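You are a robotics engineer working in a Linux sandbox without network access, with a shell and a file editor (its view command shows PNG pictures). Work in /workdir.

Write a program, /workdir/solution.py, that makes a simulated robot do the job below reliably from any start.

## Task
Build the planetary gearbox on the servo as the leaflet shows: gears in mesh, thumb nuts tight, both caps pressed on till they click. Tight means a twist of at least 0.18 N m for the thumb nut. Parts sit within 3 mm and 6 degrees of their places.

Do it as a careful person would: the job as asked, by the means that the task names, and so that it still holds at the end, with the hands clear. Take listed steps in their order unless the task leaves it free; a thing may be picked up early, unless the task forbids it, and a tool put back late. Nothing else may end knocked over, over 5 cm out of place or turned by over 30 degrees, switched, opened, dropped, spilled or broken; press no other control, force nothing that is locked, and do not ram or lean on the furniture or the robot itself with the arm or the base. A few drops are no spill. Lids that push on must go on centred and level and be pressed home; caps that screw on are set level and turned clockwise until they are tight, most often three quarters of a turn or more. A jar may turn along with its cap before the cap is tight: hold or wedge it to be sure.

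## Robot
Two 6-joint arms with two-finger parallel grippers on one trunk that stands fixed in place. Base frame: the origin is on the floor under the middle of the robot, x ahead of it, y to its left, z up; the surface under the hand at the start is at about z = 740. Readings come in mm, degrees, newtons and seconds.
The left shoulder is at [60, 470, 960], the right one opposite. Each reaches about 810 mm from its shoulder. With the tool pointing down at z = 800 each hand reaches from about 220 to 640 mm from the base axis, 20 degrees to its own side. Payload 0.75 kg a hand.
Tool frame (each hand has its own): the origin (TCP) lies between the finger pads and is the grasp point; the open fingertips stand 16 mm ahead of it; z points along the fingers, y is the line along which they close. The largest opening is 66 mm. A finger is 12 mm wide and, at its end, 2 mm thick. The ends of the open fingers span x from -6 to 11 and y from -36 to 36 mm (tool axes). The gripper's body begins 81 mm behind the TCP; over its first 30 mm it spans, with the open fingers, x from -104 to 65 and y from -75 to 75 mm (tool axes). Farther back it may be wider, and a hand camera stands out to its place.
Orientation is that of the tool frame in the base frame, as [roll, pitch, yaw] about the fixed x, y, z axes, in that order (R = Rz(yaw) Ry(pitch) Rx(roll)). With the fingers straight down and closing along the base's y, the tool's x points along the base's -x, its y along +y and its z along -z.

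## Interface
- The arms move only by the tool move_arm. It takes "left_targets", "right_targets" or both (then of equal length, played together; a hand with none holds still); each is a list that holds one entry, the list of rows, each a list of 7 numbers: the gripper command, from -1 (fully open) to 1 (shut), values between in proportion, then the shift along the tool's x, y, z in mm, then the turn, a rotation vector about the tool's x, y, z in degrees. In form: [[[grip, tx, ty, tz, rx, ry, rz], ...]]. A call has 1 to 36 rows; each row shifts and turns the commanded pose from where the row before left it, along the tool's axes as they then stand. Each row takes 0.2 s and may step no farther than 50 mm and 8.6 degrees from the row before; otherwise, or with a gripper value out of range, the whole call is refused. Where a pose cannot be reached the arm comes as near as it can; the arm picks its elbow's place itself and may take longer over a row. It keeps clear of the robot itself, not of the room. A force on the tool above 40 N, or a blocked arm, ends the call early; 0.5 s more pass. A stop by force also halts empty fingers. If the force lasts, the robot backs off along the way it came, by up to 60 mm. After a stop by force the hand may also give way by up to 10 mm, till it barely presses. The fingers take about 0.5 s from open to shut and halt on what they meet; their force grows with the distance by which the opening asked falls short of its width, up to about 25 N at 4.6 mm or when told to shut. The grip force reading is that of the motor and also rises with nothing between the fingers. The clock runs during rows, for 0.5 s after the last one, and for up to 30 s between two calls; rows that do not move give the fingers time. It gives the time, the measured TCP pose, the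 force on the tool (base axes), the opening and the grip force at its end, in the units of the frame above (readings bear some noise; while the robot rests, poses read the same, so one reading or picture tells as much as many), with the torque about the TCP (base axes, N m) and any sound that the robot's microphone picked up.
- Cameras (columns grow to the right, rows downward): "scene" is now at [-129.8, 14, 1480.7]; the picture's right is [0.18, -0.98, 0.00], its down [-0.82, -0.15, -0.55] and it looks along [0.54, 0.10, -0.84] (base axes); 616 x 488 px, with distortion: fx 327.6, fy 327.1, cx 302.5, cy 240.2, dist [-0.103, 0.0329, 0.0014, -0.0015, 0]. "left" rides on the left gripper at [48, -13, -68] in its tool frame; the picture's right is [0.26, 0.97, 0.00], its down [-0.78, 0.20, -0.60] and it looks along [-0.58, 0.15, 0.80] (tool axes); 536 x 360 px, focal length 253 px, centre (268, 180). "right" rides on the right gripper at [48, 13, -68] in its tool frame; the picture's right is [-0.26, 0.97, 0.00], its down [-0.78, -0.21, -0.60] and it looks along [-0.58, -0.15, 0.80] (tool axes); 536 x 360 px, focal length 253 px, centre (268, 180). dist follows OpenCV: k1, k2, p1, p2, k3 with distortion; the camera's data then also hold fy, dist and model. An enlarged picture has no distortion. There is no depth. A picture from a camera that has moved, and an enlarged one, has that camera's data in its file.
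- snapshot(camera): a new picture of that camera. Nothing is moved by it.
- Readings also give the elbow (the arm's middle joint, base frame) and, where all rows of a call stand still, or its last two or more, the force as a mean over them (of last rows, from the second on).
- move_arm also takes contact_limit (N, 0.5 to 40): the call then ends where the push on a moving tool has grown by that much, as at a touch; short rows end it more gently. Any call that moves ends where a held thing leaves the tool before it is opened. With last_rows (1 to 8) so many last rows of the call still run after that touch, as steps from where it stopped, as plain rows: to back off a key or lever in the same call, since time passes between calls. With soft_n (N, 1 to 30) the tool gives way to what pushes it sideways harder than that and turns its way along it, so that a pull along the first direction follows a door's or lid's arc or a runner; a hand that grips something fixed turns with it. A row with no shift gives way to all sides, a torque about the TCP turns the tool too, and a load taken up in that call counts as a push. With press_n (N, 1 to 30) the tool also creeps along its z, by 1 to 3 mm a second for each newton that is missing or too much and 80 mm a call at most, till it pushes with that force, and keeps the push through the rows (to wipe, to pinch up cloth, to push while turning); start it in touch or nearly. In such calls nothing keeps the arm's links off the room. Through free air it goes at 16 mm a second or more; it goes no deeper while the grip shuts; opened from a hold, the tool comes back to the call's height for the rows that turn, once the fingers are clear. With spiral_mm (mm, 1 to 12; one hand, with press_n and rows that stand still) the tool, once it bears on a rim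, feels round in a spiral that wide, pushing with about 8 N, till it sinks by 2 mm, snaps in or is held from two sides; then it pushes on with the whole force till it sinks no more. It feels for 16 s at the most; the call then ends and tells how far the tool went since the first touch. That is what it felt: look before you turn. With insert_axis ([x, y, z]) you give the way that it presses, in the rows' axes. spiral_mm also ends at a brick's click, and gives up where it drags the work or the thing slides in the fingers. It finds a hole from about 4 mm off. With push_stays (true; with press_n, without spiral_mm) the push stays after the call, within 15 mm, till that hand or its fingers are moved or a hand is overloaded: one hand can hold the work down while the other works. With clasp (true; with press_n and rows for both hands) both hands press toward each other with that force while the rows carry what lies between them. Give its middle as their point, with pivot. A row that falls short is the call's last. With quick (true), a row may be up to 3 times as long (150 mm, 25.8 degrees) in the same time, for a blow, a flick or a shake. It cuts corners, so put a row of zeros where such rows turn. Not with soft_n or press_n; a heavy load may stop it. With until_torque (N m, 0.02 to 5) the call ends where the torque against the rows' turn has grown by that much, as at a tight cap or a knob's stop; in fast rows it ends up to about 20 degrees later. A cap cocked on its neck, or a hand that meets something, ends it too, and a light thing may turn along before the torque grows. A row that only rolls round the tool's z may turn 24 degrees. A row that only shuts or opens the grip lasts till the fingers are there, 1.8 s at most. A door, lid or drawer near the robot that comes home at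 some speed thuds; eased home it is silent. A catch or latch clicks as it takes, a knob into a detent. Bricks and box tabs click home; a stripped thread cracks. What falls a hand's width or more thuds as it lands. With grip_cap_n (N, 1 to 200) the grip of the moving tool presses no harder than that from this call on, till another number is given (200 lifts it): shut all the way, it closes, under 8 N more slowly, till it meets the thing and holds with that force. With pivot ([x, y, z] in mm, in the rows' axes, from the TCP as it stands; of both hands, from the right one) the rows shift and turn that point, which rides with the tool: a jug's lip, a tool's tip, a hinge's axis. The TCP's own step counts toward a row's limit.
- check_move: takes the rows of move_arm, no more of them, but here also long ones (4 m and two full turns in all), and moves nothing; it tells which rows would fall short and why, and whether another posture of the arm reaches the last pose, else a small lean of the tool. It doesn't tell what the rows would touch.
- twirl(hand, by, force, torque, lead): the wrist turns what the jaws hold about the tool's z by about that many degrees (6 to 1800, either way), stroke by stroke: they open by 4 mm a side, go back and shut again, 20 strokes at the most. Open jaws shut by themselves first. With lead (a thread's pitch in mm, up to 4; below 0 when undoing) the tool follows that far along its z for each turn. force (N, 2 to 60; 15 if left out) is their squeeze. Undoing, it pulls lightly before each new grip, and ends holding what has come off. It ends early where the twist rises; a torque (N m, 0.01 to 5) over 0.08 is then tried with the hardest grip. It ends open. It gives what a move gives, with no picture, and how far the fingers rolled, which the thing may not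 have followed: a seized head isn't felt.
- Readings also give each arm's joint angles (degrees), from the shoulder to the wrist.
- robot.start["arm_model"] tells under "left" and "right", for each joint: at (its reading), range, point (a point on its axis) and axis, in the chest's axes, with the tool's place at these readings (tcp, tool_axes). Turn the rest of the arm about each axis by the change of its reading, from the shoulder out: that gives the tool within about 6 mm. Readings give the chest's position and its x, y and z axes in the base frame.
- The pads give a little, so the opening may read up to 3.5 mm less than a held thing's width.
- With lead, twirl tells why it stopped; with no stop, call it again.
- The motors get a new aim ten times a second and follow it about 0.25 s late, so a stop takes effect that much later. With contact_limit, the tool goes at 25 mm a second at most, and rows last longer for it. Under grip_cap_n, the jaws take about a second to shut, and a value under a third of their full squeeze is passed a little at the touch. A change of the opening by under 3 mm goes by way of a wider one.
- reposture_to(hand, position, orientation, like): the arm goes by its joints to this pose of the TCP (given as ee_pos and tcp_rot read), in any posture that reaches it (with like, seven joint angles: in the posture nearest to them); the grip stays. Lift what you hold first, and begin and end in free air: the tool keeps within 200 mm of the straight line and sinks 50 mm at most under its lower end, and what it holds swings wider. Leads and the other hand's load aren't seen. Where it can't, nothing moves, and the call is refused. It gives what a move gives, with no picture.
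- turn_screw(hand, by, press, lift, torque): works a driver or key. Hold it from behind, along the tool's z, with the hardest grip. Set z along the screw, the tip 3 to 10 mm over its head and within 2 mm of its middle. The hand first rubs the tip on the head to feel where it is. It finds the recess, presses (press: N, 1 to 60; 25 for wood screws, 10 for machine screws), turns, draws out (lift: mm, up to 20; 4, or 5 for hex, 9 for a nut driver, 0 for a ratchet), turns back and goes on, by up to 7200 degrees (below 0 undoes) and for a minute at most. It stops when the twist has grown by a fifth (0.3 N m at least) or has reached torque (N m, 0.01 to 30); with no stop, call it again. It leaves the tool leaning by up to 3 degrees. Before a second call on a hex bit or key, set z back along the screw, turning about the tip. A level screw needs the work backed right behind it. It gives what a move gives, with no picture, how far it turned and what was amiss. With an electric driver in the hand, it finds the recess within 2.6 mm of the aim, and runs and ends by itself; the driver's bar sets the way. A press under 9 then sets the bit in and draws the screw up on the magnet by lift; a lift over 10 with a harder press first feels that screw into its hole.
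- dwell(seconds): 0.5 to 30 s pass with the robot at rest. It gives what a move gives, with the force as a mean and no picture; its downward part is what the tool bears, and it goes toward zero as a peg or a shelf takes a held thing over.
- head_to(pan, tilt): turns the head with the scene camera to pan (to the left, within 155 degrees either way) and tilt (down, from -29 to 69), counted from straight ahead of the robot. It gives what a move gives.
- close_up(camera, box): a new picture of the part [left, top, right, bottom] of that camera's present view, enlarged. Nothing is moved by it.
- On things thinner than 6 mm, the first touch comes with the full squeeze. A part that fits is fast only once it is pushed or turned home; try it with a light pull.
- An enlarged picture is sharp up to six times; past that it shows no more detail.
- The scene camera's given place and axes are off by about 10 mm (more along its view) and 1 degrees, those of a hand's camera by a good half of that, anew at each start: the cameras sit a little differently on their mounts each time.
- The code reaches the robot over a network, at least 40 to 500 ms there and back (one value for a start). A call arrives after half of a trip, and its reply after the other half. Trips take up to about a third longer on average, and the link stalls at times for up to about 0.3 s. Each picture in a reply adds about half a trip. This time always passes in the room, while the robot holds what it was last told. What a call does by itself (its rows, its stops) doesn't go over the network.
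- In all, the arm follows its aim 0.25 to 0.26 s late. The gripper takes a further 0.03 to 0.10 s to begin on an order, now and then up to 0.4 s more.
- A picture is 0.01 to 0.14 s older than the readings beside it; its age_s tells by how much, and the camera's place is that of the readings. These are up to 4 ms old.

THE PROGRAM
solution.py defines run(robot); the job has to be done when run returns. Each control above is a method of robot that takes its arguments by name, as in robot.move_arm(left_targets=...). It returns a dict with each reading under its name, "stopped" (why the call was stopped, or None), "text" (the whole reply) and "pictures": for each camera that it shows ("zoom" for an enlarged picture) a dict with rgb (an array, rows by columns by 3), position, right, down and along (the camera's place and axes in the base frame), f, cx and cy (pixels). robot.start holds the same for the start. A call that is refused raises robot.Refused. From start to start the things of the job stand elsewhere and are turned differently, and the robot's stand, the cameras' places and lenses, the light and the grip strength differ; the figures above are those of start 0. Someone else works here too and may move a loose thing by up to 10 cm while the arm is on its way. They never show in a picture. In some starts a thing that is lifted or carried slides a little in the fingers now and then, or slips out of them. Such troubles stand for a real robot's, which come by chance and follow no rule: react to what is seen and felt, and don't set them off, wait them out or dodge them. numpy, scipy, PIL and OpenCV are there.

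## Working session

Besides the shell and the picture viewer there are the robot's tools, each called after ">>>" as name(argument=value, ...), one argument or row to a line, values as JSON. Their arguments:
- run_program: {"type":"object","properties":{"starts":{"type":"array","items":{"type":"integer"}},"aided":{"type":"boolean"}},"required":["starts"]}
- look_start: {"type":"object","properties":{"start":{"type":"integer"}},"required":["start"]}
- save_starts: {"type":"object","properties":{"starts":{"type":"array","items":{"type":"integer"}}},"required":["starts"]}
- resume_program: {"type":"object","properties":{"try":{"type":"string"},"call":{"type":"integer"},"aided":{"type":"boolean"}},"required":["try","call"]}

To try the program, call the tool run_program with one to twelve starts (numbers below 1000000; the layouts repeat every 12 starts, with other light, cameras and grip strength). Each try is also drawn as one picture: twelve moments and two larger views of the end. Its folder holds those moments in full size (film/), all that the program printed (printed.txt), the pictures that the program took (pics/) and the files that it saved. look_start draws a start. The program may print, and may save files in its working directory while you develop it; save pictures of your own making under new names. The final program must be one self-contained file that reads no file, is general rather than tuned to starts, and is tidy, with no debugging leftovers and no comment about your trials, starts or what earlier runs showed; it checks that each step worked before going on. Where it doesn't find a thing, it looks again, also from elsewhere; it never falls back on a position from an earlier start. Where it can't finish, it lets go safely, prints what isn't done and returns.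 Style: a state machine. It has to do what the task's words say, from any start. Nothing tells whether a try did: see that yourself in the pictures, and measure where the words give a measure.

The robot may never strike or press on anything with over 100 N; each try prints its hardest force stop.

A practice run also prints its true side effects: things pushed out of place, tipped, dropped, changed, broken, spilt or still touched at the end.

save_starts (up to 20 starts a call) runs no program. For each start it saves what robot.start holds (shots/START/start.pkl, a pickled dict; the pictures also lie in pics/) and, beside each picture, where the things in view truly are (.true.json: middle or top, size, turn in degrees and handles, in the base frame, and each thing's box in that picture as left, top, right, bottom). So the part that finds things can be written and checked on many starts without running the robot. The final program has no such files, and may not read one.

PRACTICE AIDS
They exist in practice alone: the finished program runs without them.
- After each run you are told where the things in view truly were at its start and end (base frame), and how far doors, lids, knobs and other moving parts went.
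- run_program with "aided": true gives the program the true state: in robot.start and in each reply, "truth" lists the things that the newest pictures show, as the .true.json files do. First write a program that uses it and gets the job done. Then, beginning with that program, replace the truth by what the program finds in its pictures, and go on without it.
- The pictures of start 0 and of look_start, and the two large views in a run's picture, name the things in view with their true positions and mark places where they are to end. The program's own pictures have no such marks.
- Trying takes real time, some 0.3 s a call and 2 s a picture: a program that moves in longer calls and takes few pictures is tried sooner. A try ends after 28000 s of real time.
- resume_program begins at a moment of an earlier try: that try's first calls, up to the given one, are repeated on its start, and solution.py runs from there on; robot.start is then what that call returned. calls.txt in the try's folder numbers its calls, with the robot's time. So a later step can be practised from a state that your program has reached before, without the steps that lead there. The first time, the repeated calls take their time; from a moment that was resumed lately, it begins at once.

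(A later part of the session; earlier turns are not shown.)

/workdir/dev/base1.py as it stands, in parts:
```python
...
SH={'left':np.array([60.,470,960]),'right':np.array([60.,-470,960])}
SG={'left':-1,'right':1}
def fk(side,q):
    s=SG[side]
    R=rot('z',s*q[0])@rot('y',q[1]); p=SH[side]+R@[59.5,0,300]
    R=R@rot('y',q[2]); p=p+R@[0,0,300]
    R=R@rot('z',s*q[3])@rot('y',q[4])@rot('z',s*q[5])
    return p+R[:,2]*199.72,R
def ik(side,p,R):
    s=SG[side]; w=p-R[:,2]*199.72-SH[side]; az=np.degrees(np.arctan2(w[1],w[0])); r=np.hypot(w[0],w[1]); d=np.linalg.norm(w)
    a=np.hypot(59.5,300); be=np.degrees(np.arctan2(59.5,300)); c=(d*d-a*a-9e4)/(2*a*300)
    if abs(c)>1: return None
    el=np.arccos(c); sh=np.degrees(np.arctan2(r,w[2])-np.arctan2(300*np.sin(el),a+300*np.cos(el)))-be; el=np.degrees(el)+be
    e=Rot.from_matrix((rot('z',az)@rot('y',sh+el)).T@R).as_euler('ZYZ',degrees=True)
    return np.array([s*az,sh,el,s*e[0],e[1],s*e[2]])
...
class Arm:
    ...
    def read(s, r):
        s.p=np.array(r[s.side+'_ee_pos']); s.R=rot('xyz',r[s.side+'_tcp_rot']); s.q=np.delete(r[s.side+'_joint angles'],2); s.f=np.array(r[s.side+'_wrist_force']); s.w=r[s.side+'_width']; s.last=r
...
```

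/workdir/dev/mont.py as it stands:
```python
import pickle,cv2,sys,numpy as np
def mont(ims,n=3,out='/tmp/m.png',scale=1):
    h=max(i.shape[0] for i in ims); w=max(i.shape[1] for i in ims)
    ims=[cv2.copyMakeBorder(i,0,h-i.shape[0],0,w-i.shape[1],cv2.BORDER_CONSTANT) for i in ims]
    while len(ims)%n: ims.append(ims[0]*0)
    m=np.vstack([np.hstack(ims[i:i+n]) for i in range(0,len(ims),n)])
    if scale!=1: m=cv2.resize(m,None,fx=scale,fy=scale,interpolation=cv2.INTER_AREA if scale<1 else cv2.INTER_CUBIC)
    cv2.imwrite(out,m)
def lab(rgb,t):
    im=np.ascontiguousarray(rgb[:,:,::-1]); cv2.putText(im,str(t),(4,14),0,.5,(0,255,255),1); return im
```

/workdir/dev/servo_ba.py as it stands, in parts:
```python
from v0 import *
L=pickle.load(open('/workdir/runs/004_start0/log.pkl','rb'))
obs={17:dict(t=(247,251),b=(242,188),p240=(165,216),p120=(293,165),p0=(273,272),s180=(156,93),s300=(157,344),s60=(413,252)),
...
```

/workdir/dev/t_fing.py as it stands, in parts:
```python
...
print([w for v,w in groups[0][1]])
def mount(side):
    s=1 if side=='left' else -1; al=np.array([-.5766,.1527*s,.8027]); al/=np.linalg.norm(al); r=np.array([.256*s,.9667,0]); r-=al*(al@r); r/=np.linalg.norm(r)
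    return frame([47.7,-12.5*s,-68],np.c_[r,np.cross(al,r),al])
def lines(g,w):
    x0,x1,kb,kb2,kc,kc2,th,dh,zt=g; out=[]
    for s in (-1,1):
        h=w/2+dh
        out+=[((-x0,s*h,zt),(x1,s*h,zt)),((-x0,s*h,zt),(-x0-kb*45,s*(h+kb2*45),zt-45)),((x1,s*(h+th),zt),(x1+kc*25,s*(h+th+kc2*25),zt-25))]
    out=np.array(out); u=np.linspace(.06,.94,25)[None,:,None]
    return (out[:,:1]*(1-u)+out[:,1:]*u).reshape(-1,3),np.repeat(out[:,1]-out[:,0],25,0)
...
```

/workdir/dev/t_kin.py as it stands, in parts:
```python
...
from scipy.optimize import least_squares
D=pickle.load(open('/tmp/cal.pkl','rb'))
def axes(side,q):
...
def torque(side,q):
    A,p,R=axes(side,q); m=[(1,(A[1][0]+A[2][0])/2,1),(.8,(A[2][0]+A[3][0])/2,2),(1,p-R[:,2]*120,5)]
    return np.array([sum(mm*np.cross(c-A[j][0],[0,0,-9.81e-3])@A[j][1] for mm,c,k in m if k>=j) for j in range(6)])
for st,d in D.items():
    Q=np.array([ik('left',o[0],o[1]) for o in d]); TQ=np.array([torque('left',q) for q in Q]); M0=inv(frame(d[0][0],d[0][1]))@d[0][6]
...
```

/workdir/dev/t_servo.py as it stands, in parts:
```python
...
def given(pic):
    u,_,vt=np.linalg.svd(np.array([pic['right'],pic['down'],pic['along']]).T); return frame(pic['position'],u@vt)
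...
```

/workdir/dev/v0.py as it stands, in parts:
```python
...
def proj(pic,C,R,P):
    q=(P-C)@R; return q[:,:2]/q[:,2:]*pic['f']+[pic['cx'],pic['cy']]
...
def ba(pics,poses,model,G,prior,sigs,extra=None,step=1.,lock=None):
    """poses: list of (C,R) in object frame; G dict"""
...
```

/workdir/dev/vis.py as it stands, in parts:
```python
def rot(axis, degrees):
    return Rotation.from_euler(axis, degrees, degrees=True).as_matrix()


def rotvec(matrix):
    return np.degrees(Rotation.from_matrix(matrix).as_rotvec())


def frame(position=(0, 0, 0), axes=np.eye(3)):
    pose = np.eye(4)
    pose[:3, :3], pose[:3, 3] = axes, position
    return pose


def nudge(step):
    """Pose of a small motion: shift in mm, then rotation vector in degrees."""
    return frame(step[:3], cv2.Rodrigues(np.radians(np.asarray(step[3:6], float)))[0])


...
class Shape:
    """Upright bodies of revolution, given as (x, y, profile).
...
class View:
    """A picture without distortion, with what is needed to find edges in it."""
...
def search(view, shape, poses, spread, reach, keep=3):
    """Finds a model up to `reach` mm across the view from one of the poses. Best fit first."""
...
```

View /tmp/m.png

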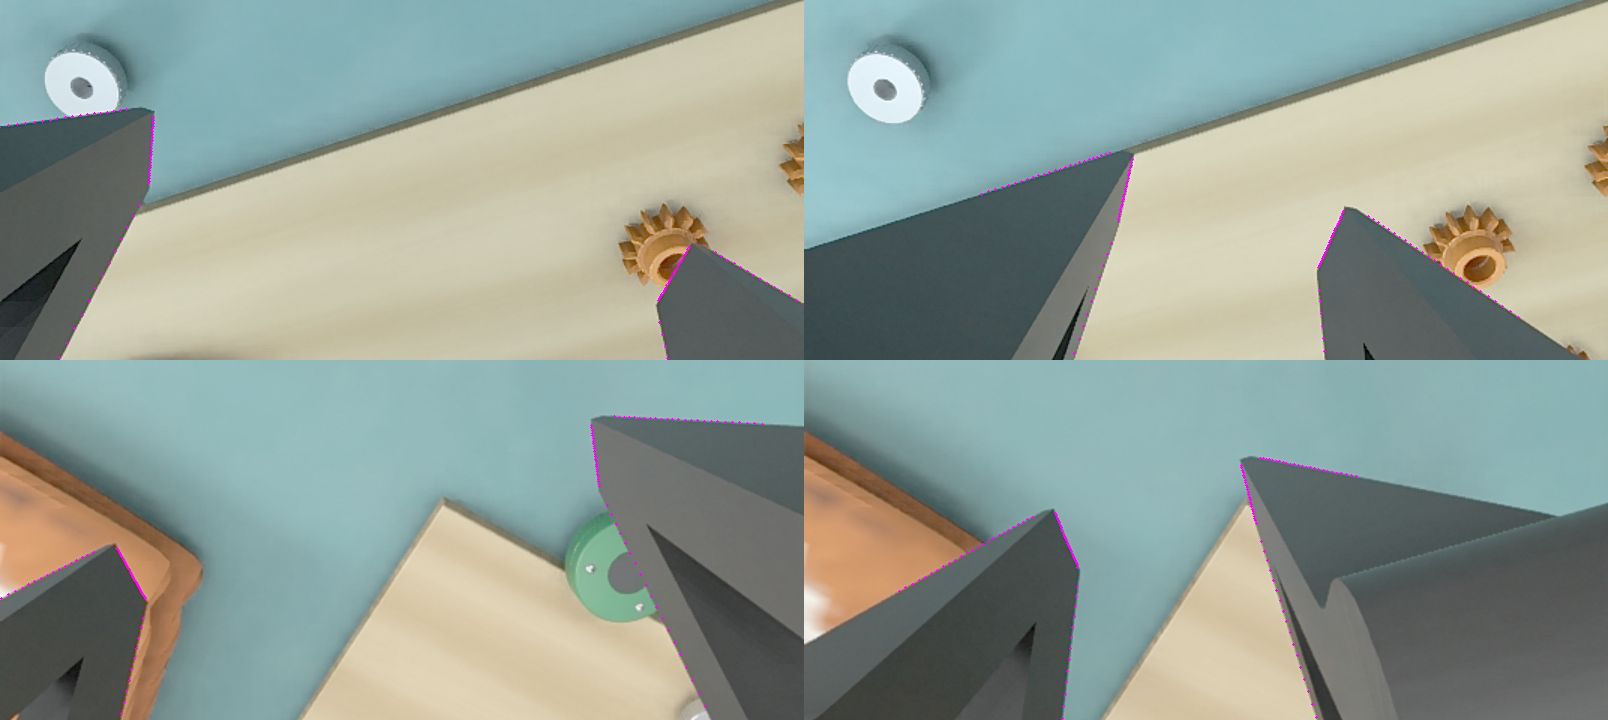

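```bash
cd /workdir/dev
cat > t_parts.py <<'EOF'
from v0 import *
import t_servo as ts
src=open('t_fing.py').read(); exec('from t_servo import frame,nudge,inv,ik,fk,rotvec\n'+src[src.index('def mount'):src.index('def lines')])
D=pickle.load(open('/tmp/cal.pkl','rb'))
FM={0:[0.1,0.44,-1.01,.25,.13,.04],5:[-2.26,-1.15,3.82,-.04,-.23,-.32],9:[-.74,3.14,-1.65,.15,-.49,.41]}
exec(open('t_kin.py').read().split('\n',3)[3].split('for st,d')[0].replace('SG[','ts.SG[').replace('SH[','ts.SH[').replace('rot(','ts.rot('))
cal={}
for st,d in D.items():
    Q=np.array([ik('left',o[0],o[1]) for o in d]); MF=mount('left')@nudge(FM[st])
    def cam(x,q,MF=MF): return frame(*fk('left',q+x[:6]+np.r_[0,x[12:14],0,x[14],0]*torque('left',q)))@nudge(x[6:12])@MF
    def res(x):
        r=[]
        for i,o in enumerate(d):
            g=inv(frame([540,120,790])); e=g@cam(x,Q[i])@inv(o[2])@inv(g); r.append(np.r_[e[:3,3],rotvec(e[:3,:3])*3])
        return np.r_[np.concatenate(r),x*np.r_[[.05]*6,.05,.05,ZW,.5,.5,.5,.05,.05,.05]]
    for ZW in (.05,10):
        s=least_squares(res,np.zeros(15),loss='soft_l1'); print(st,(s.fun[:-15].reshape(-1,6)/[1,1,1,3,3,3]).std(0),s.x)
    cal[st]=(s.x,cam)
L=pickle.load(open('/workdir/runs/004_start0/log.pkl','rb'))
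x,cam=cal[0]
def look(i,pos):
    e=L[i]; T=cam(x,ik('left',e['p'],e['R'])); return T[:3,3]-pos,T[:3,:3]
def cap(R,H,c,rm): return [(0,0,[(0,0,0,0,0),(R-c,0,1,0,0),(R,c,1,0,1),(R,H-c,1,1,0),(R-c,H,1,0,0),(rm,H,0,1,0),(0,H+.001,0,0,0)])]
def hub(R,H,z0,rb,rc): return [(0,0,[(17,z0,0,0,0),(R,z0,0,1,1),(R,H,1,1,0),(rc,H,1,1,0),(rb,H-(rc-rb),1,1,0),(rb,0,0,0,0)])]
def bush(F,t,R,H,rb): return [(0,0,[(0,0,0,0,0),(F,0,1,0,0),(F,t,1,0,0),(R,t,0,1,1),(R,H,1,1,0),(rb,H,1,1,0),(rb,0,0,0,0)])]
def sleeve(R,H,rc): return [(0,0,[(0,0,0,0,0),(R,0,1,0,1),(R,H,1,1,0),(rc,H,1,1,0),(rc-1,H-1,0,0,0)])]
def nut(R,H,z0,rc): return [(0,0,[(0,z0,0,0,0),(R,z0,1,0,1),(R,H,1,1,0),(rc,H,1,1,0),(rc-1,H-1,0,0,0)])]
def ring(R,H,ri): return [(0,0,[(0,0,0,0,0),(R,0,1,0,1),(R,H,1,1,0),(ri,H,.4,.4,0),(ri-.1,H-1,0,0,0)])]
jobs=[('magnet',[31,33],[355,209,740],cap,dict(R=9,H=13.5,c=.6,rm=4),'R'),('planet',[35,37],[301,177,740],hub,dict(R=10,H=22,z0=13,rb=6,rc=7),'H'),
('sun',[39,41],[331,268,740],hub,dict(R=10,H=31,z0=13,rb=4.2,rc=5),'H'),('bush',[43,45],[419,191,749],bush,dict(F=9,t=1,R=6,H=22,rb=4.5),'F'),
('sleeve',[47,49],[324,46,740],sleeve,dict(R=7.5,H=30,rc=4),'H'),('nut',[51,53],[481,308,749],nut,dict(R=13,H=14,z0=4,rc=4),'R'),('ring',[55,57],[594,287,749],ring,dict(R=54.5,H=18,ri=48),'R')]
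ims=[]
for name,ids,pos,m,G,fix in jobs:
    P0=[look(i,pos) for i in ids]; P1=[]
    for i,(C,R) in zip(ids,P0):
        f=ts.search(ts.View(L[i]['pic']),ts.Shape(m(**G),spacing=.4),[inv(frame(C,R))],[5,5,3,.2,.2,.2],6)[0]; T=inv(f.pose); P1.append((T[:3,3],T[:3,:3]))
    out,im=ba([L[i]['pic'] for i in ids],P1,m,G,{fix:.001,**({'H':.001} if name in('nut',) else {})},(5,4,3,2,2,1.5,1,1),step=.3,lock=20)
    print(name,[(o[0]-p[0]).round(1) for o,p in zip(out,P0)],'scale',[round(np.linalg.norm(p[0])/np.linalg.norm(o[0]),3) for o,p in zip(out,P0)])
    for i,a,(C,R) in zip(ids,im,out):
        c=(proj(L[i]['pic'],C,R,np.array([[0,0,10.]]))[0]*2).astype(int); a=cv2.copyMakeBorder(a,300,300,300,300,0); ims.append(a[c[1]+100:c[1]+500,c[0]+100:c[0]+500])
mont(ims[:12],4)
EOF
python3 t_parts.py
```

```text
0 [0.74 0.48 0.5  0.24 0.14 0.08] [ 1.57  3.24 -2.47 -4.83  1.33  0.94  1.98 -0.21 -8.72 -0.16  0.24 -0.01 -0.13  0.15 -1.4 ]
0 [0.79 0.54 0.56 0.25 0.23 0.09] [ 1.67  1.12 -1.35 -4.85  1.67  0.98  1.65  0.14 -0.02 -0.06  0.32 -0.01 -0.01 -0.07  0.69]
5 [0.31 0.28 0.36 0.21 0.13 0.07] [ 0.68  1.88 -1.52 -1.96  0.8   0.21  2.04 -0.12 -5.81 -0.06  0.3  -0.   -0.08  0.1  -1.01]
5 [0.35 0.3  0.34 0.22 0.19 0.08] [ 0.71  0.45 -0.74 -1.97  1.03  0.23  1.82  0.09 -0.01  0.01  0.36 -0.    0.   -0.06  0.39]
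9 [0.52 0.53 0.6  0.24 0.13 0.12] [ 0.33  0.17 -0.67 -0.55 -0.31 -0.86  2.24 -0.04 -2.89 -0.01  0.2   0.01 -0.    0.15 -0.35]
9 [0.52 0.53 0.59 0.23 0.15 0.13] [ 0.34 -0.55 -0.26 -0.56 -0.19 -0.86  2.13  0.08 -0.01  0.03  0.23  0.01  0.04  0.06  0.32]
{'R': 9.0, 'H': 14.11, 'c': 0.5, 'rm': 4.07} 0.39
magnet [array([-2.9,  3.1,  1.4]), array([-3.5,  2.4,  2. ])] scale [np.float64(0.982), np.float64(0.976)]
{'R': 9.86, 'H': 22.0, 'z0': 12.88, 'rb': 6.0, 'rc': 7.03} 0.45
planet [array([-2.4,  1.7,  1.8]), array([ 2.5,  0.8, -0.3])] scale [np.float64(0.985), np.float64(1.006)]
{'R': 9.49, 'H': 31.0, 'z0': 12.63, 'rb': 4.2, 'rc': 4.66} 0.45
sun [array([ 0.3,  1.4, -4.1]), array([ 5.2, -3.2, -4.7])] scale [np.float64(1.02), np.float64(1.04)]
{'F': 9.0, 't': 0.21, 'R': 5.8, 'H': 21.99, 'rb': 4.13} 0.38
bush [array([ 1.8, -0.8, -3.9]), array([ 2.7, -1.9, -1.5])] scale [np.float64(1.027), np.float64(1.019)]
{'R': 7.53, 'H': 30.0, 'rc': 4.12} 0.32
sleeve [array([0.3, 1.7, 0.5]), array([0.5, 4.2, 1.1])] scale [np.float64(0.995), np.float64(0.984)]
{'R': 13.0, 'H': 14.0, 'z0': 4.96, 'rc': 3.33} 0.37
nut [array([-1.5, -0.1,  1.1]), array([-2.7, -1.6, -0.1])] scale [np.float64(0.99), np.float64(0.989)]
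{'R': 54.5, 'H': 17.09, 'ri': 47.87} 0.33
ring [array([-1. , -1.2, -0.1]), array([-3.5, -1.1, -0. ])] scale [np.float64(0.997), np.float64(0.988)]
```

View /tmp/m.png

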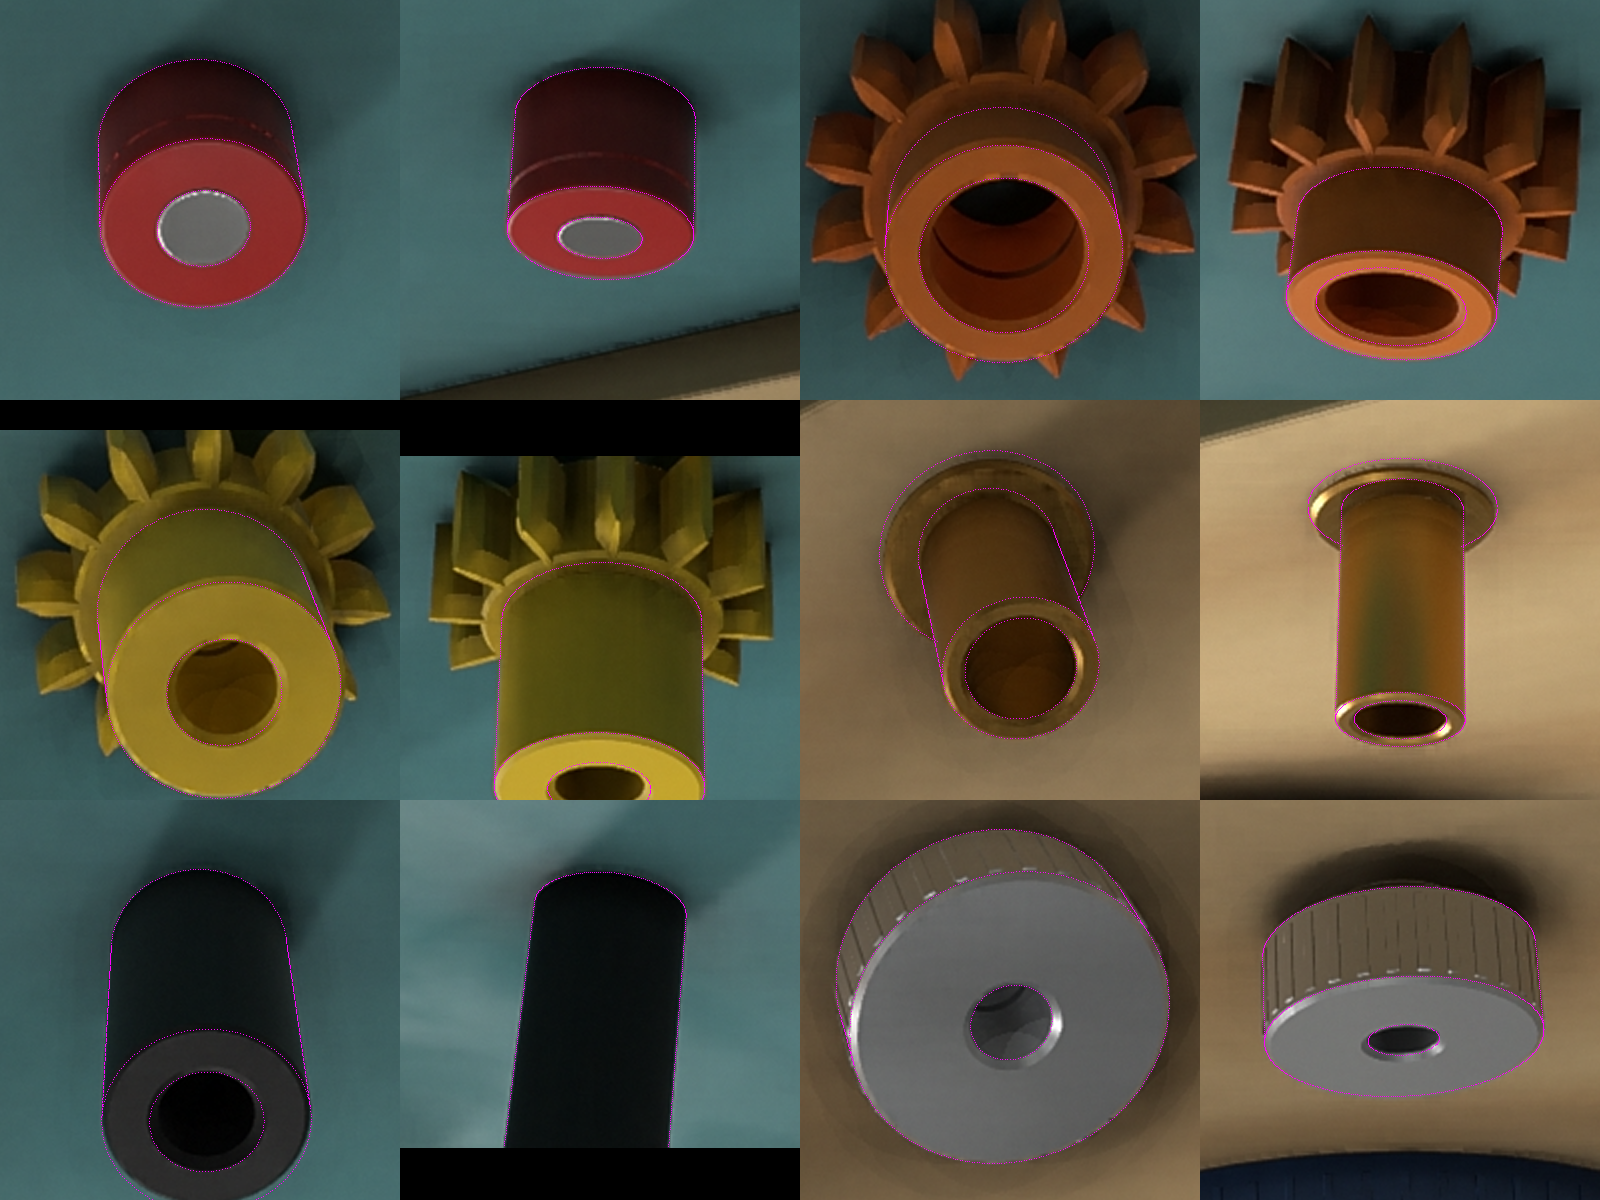

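```bash
cd /workdir/dev
cat > /tmp/t.py <<'EOF'
import sys; sys.path.insert(0,'/workdir/dev')
from v0 import *
import t_servo as ts
from t_servo import inv,frame,nudge
L=pickle.load(open('/workdir/runs/004_start0/log.pkl','rb'))
print([t for e in L if e['truth'] for t in e['truth'] if 'encoder' in t['name'] or 'board' in t['name'] or 'leaf' in t['name']][:2])
names=set(t['name'] for e in L if e['truth'] for t in e['truth']); print(names)
def cap(R,H,c,rm): return [(0,0,[(0,0,0,0,0),(R-c,0,1,0,0),(R,c,1,0,1),(R,H-c,1,.5,0),(R-c,H,1,0,0),(rm,H,0,1,0),(0,H+.001,0,0,0)])]
def cover(R,t,rb,H,ri,Rh,ang,ro,rh):
    B=[(0,0,[(0,t-1,0,0,0),(R,t-1,0,0,0),(R,t,1,1,0),(rb,t,0,1,1),(rb,H,1,1,0),(ri,H,1,1,0),(ri,0,0,0,0)])]
    return B+[(Rh*np.cos(a),Rh*np.sin(a),[(9,t,0,0,0),(ro,t+.001,1,1,0),(rh,t+.002,1,1,0),(0,t+.003,0,0,0)]) for a in np.radians(ang+np.array([60,180,300]))]
ims=[]
for name,ids,pos,m,G,fix in [('green',[63,65],[288,-40,740],cap,dict(R=21,H=16,c=1,rm=8.5),'H'),('cover',[59,61],[609,-134,749],cover,dict(R=74,t=4,rb=16,H=21.5,ri=11,Rh=64,ang=-3,ro=6.5,rh=4),'Rh')]:
    P1=[]
    for i in ids:
        T0=inv(ts.given(L[i]['pic']))@frame(pos); ps=[]
        for s in (.9,.95,1,1.05,1.1):
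          for a in (-3,0,3):
            T=T0@nudge([0,0,0,0,0,a]); T[:3,3]*=s; ps.append(T)
        f=ts.search(ts.View(L[i]['pic']),ts.Shape(m(**G),spacing=.4),ps,[20,20,20,4,4,4],30)[0]; T=inv(f.pose); P1.append((T[:3,3],T[:3,:3]))
    out,im=ba([L[i]['pic'] for i in ids],P1,m,G,{fix:.001},(5,4,3,2,2,1.5,1,1),step=.5)
    print([np.linalg.norm(L[i]['pic']['position']-pos)/np.linalg.norm(o[0]) for i,o in zip(ids,out)])
    ims+=[a[:560,100:1000] for a in im]
mont(ims,2)
EOF
python3 /tmp/t.py
```

```text
[]
{'spacer sleeve', 'ring gear', 'sun gear', 'gearbox servo', 'gearbox cover', 'thumb nut', 'flanged bush', 'planet gear', 'magnet cap'}
{'R': 20.62, 'H': 16.0, 'c': 0.93, 'rm': 8.58} 0.27
[np.float64(1.097206182862614), np.float64(1.0940092576536375)]
{'R': 73.71, 't': 4.36, 'rb': 17.88, 'H': 21.14, 'ri': 11.12, 'Rh': 64.0, 'ang': -3.58, 'ro': 6.66, 'rh': 4.0} 0.24
[np.float64(1.0197017628759037), np.float64(1.015845695213576)]
```

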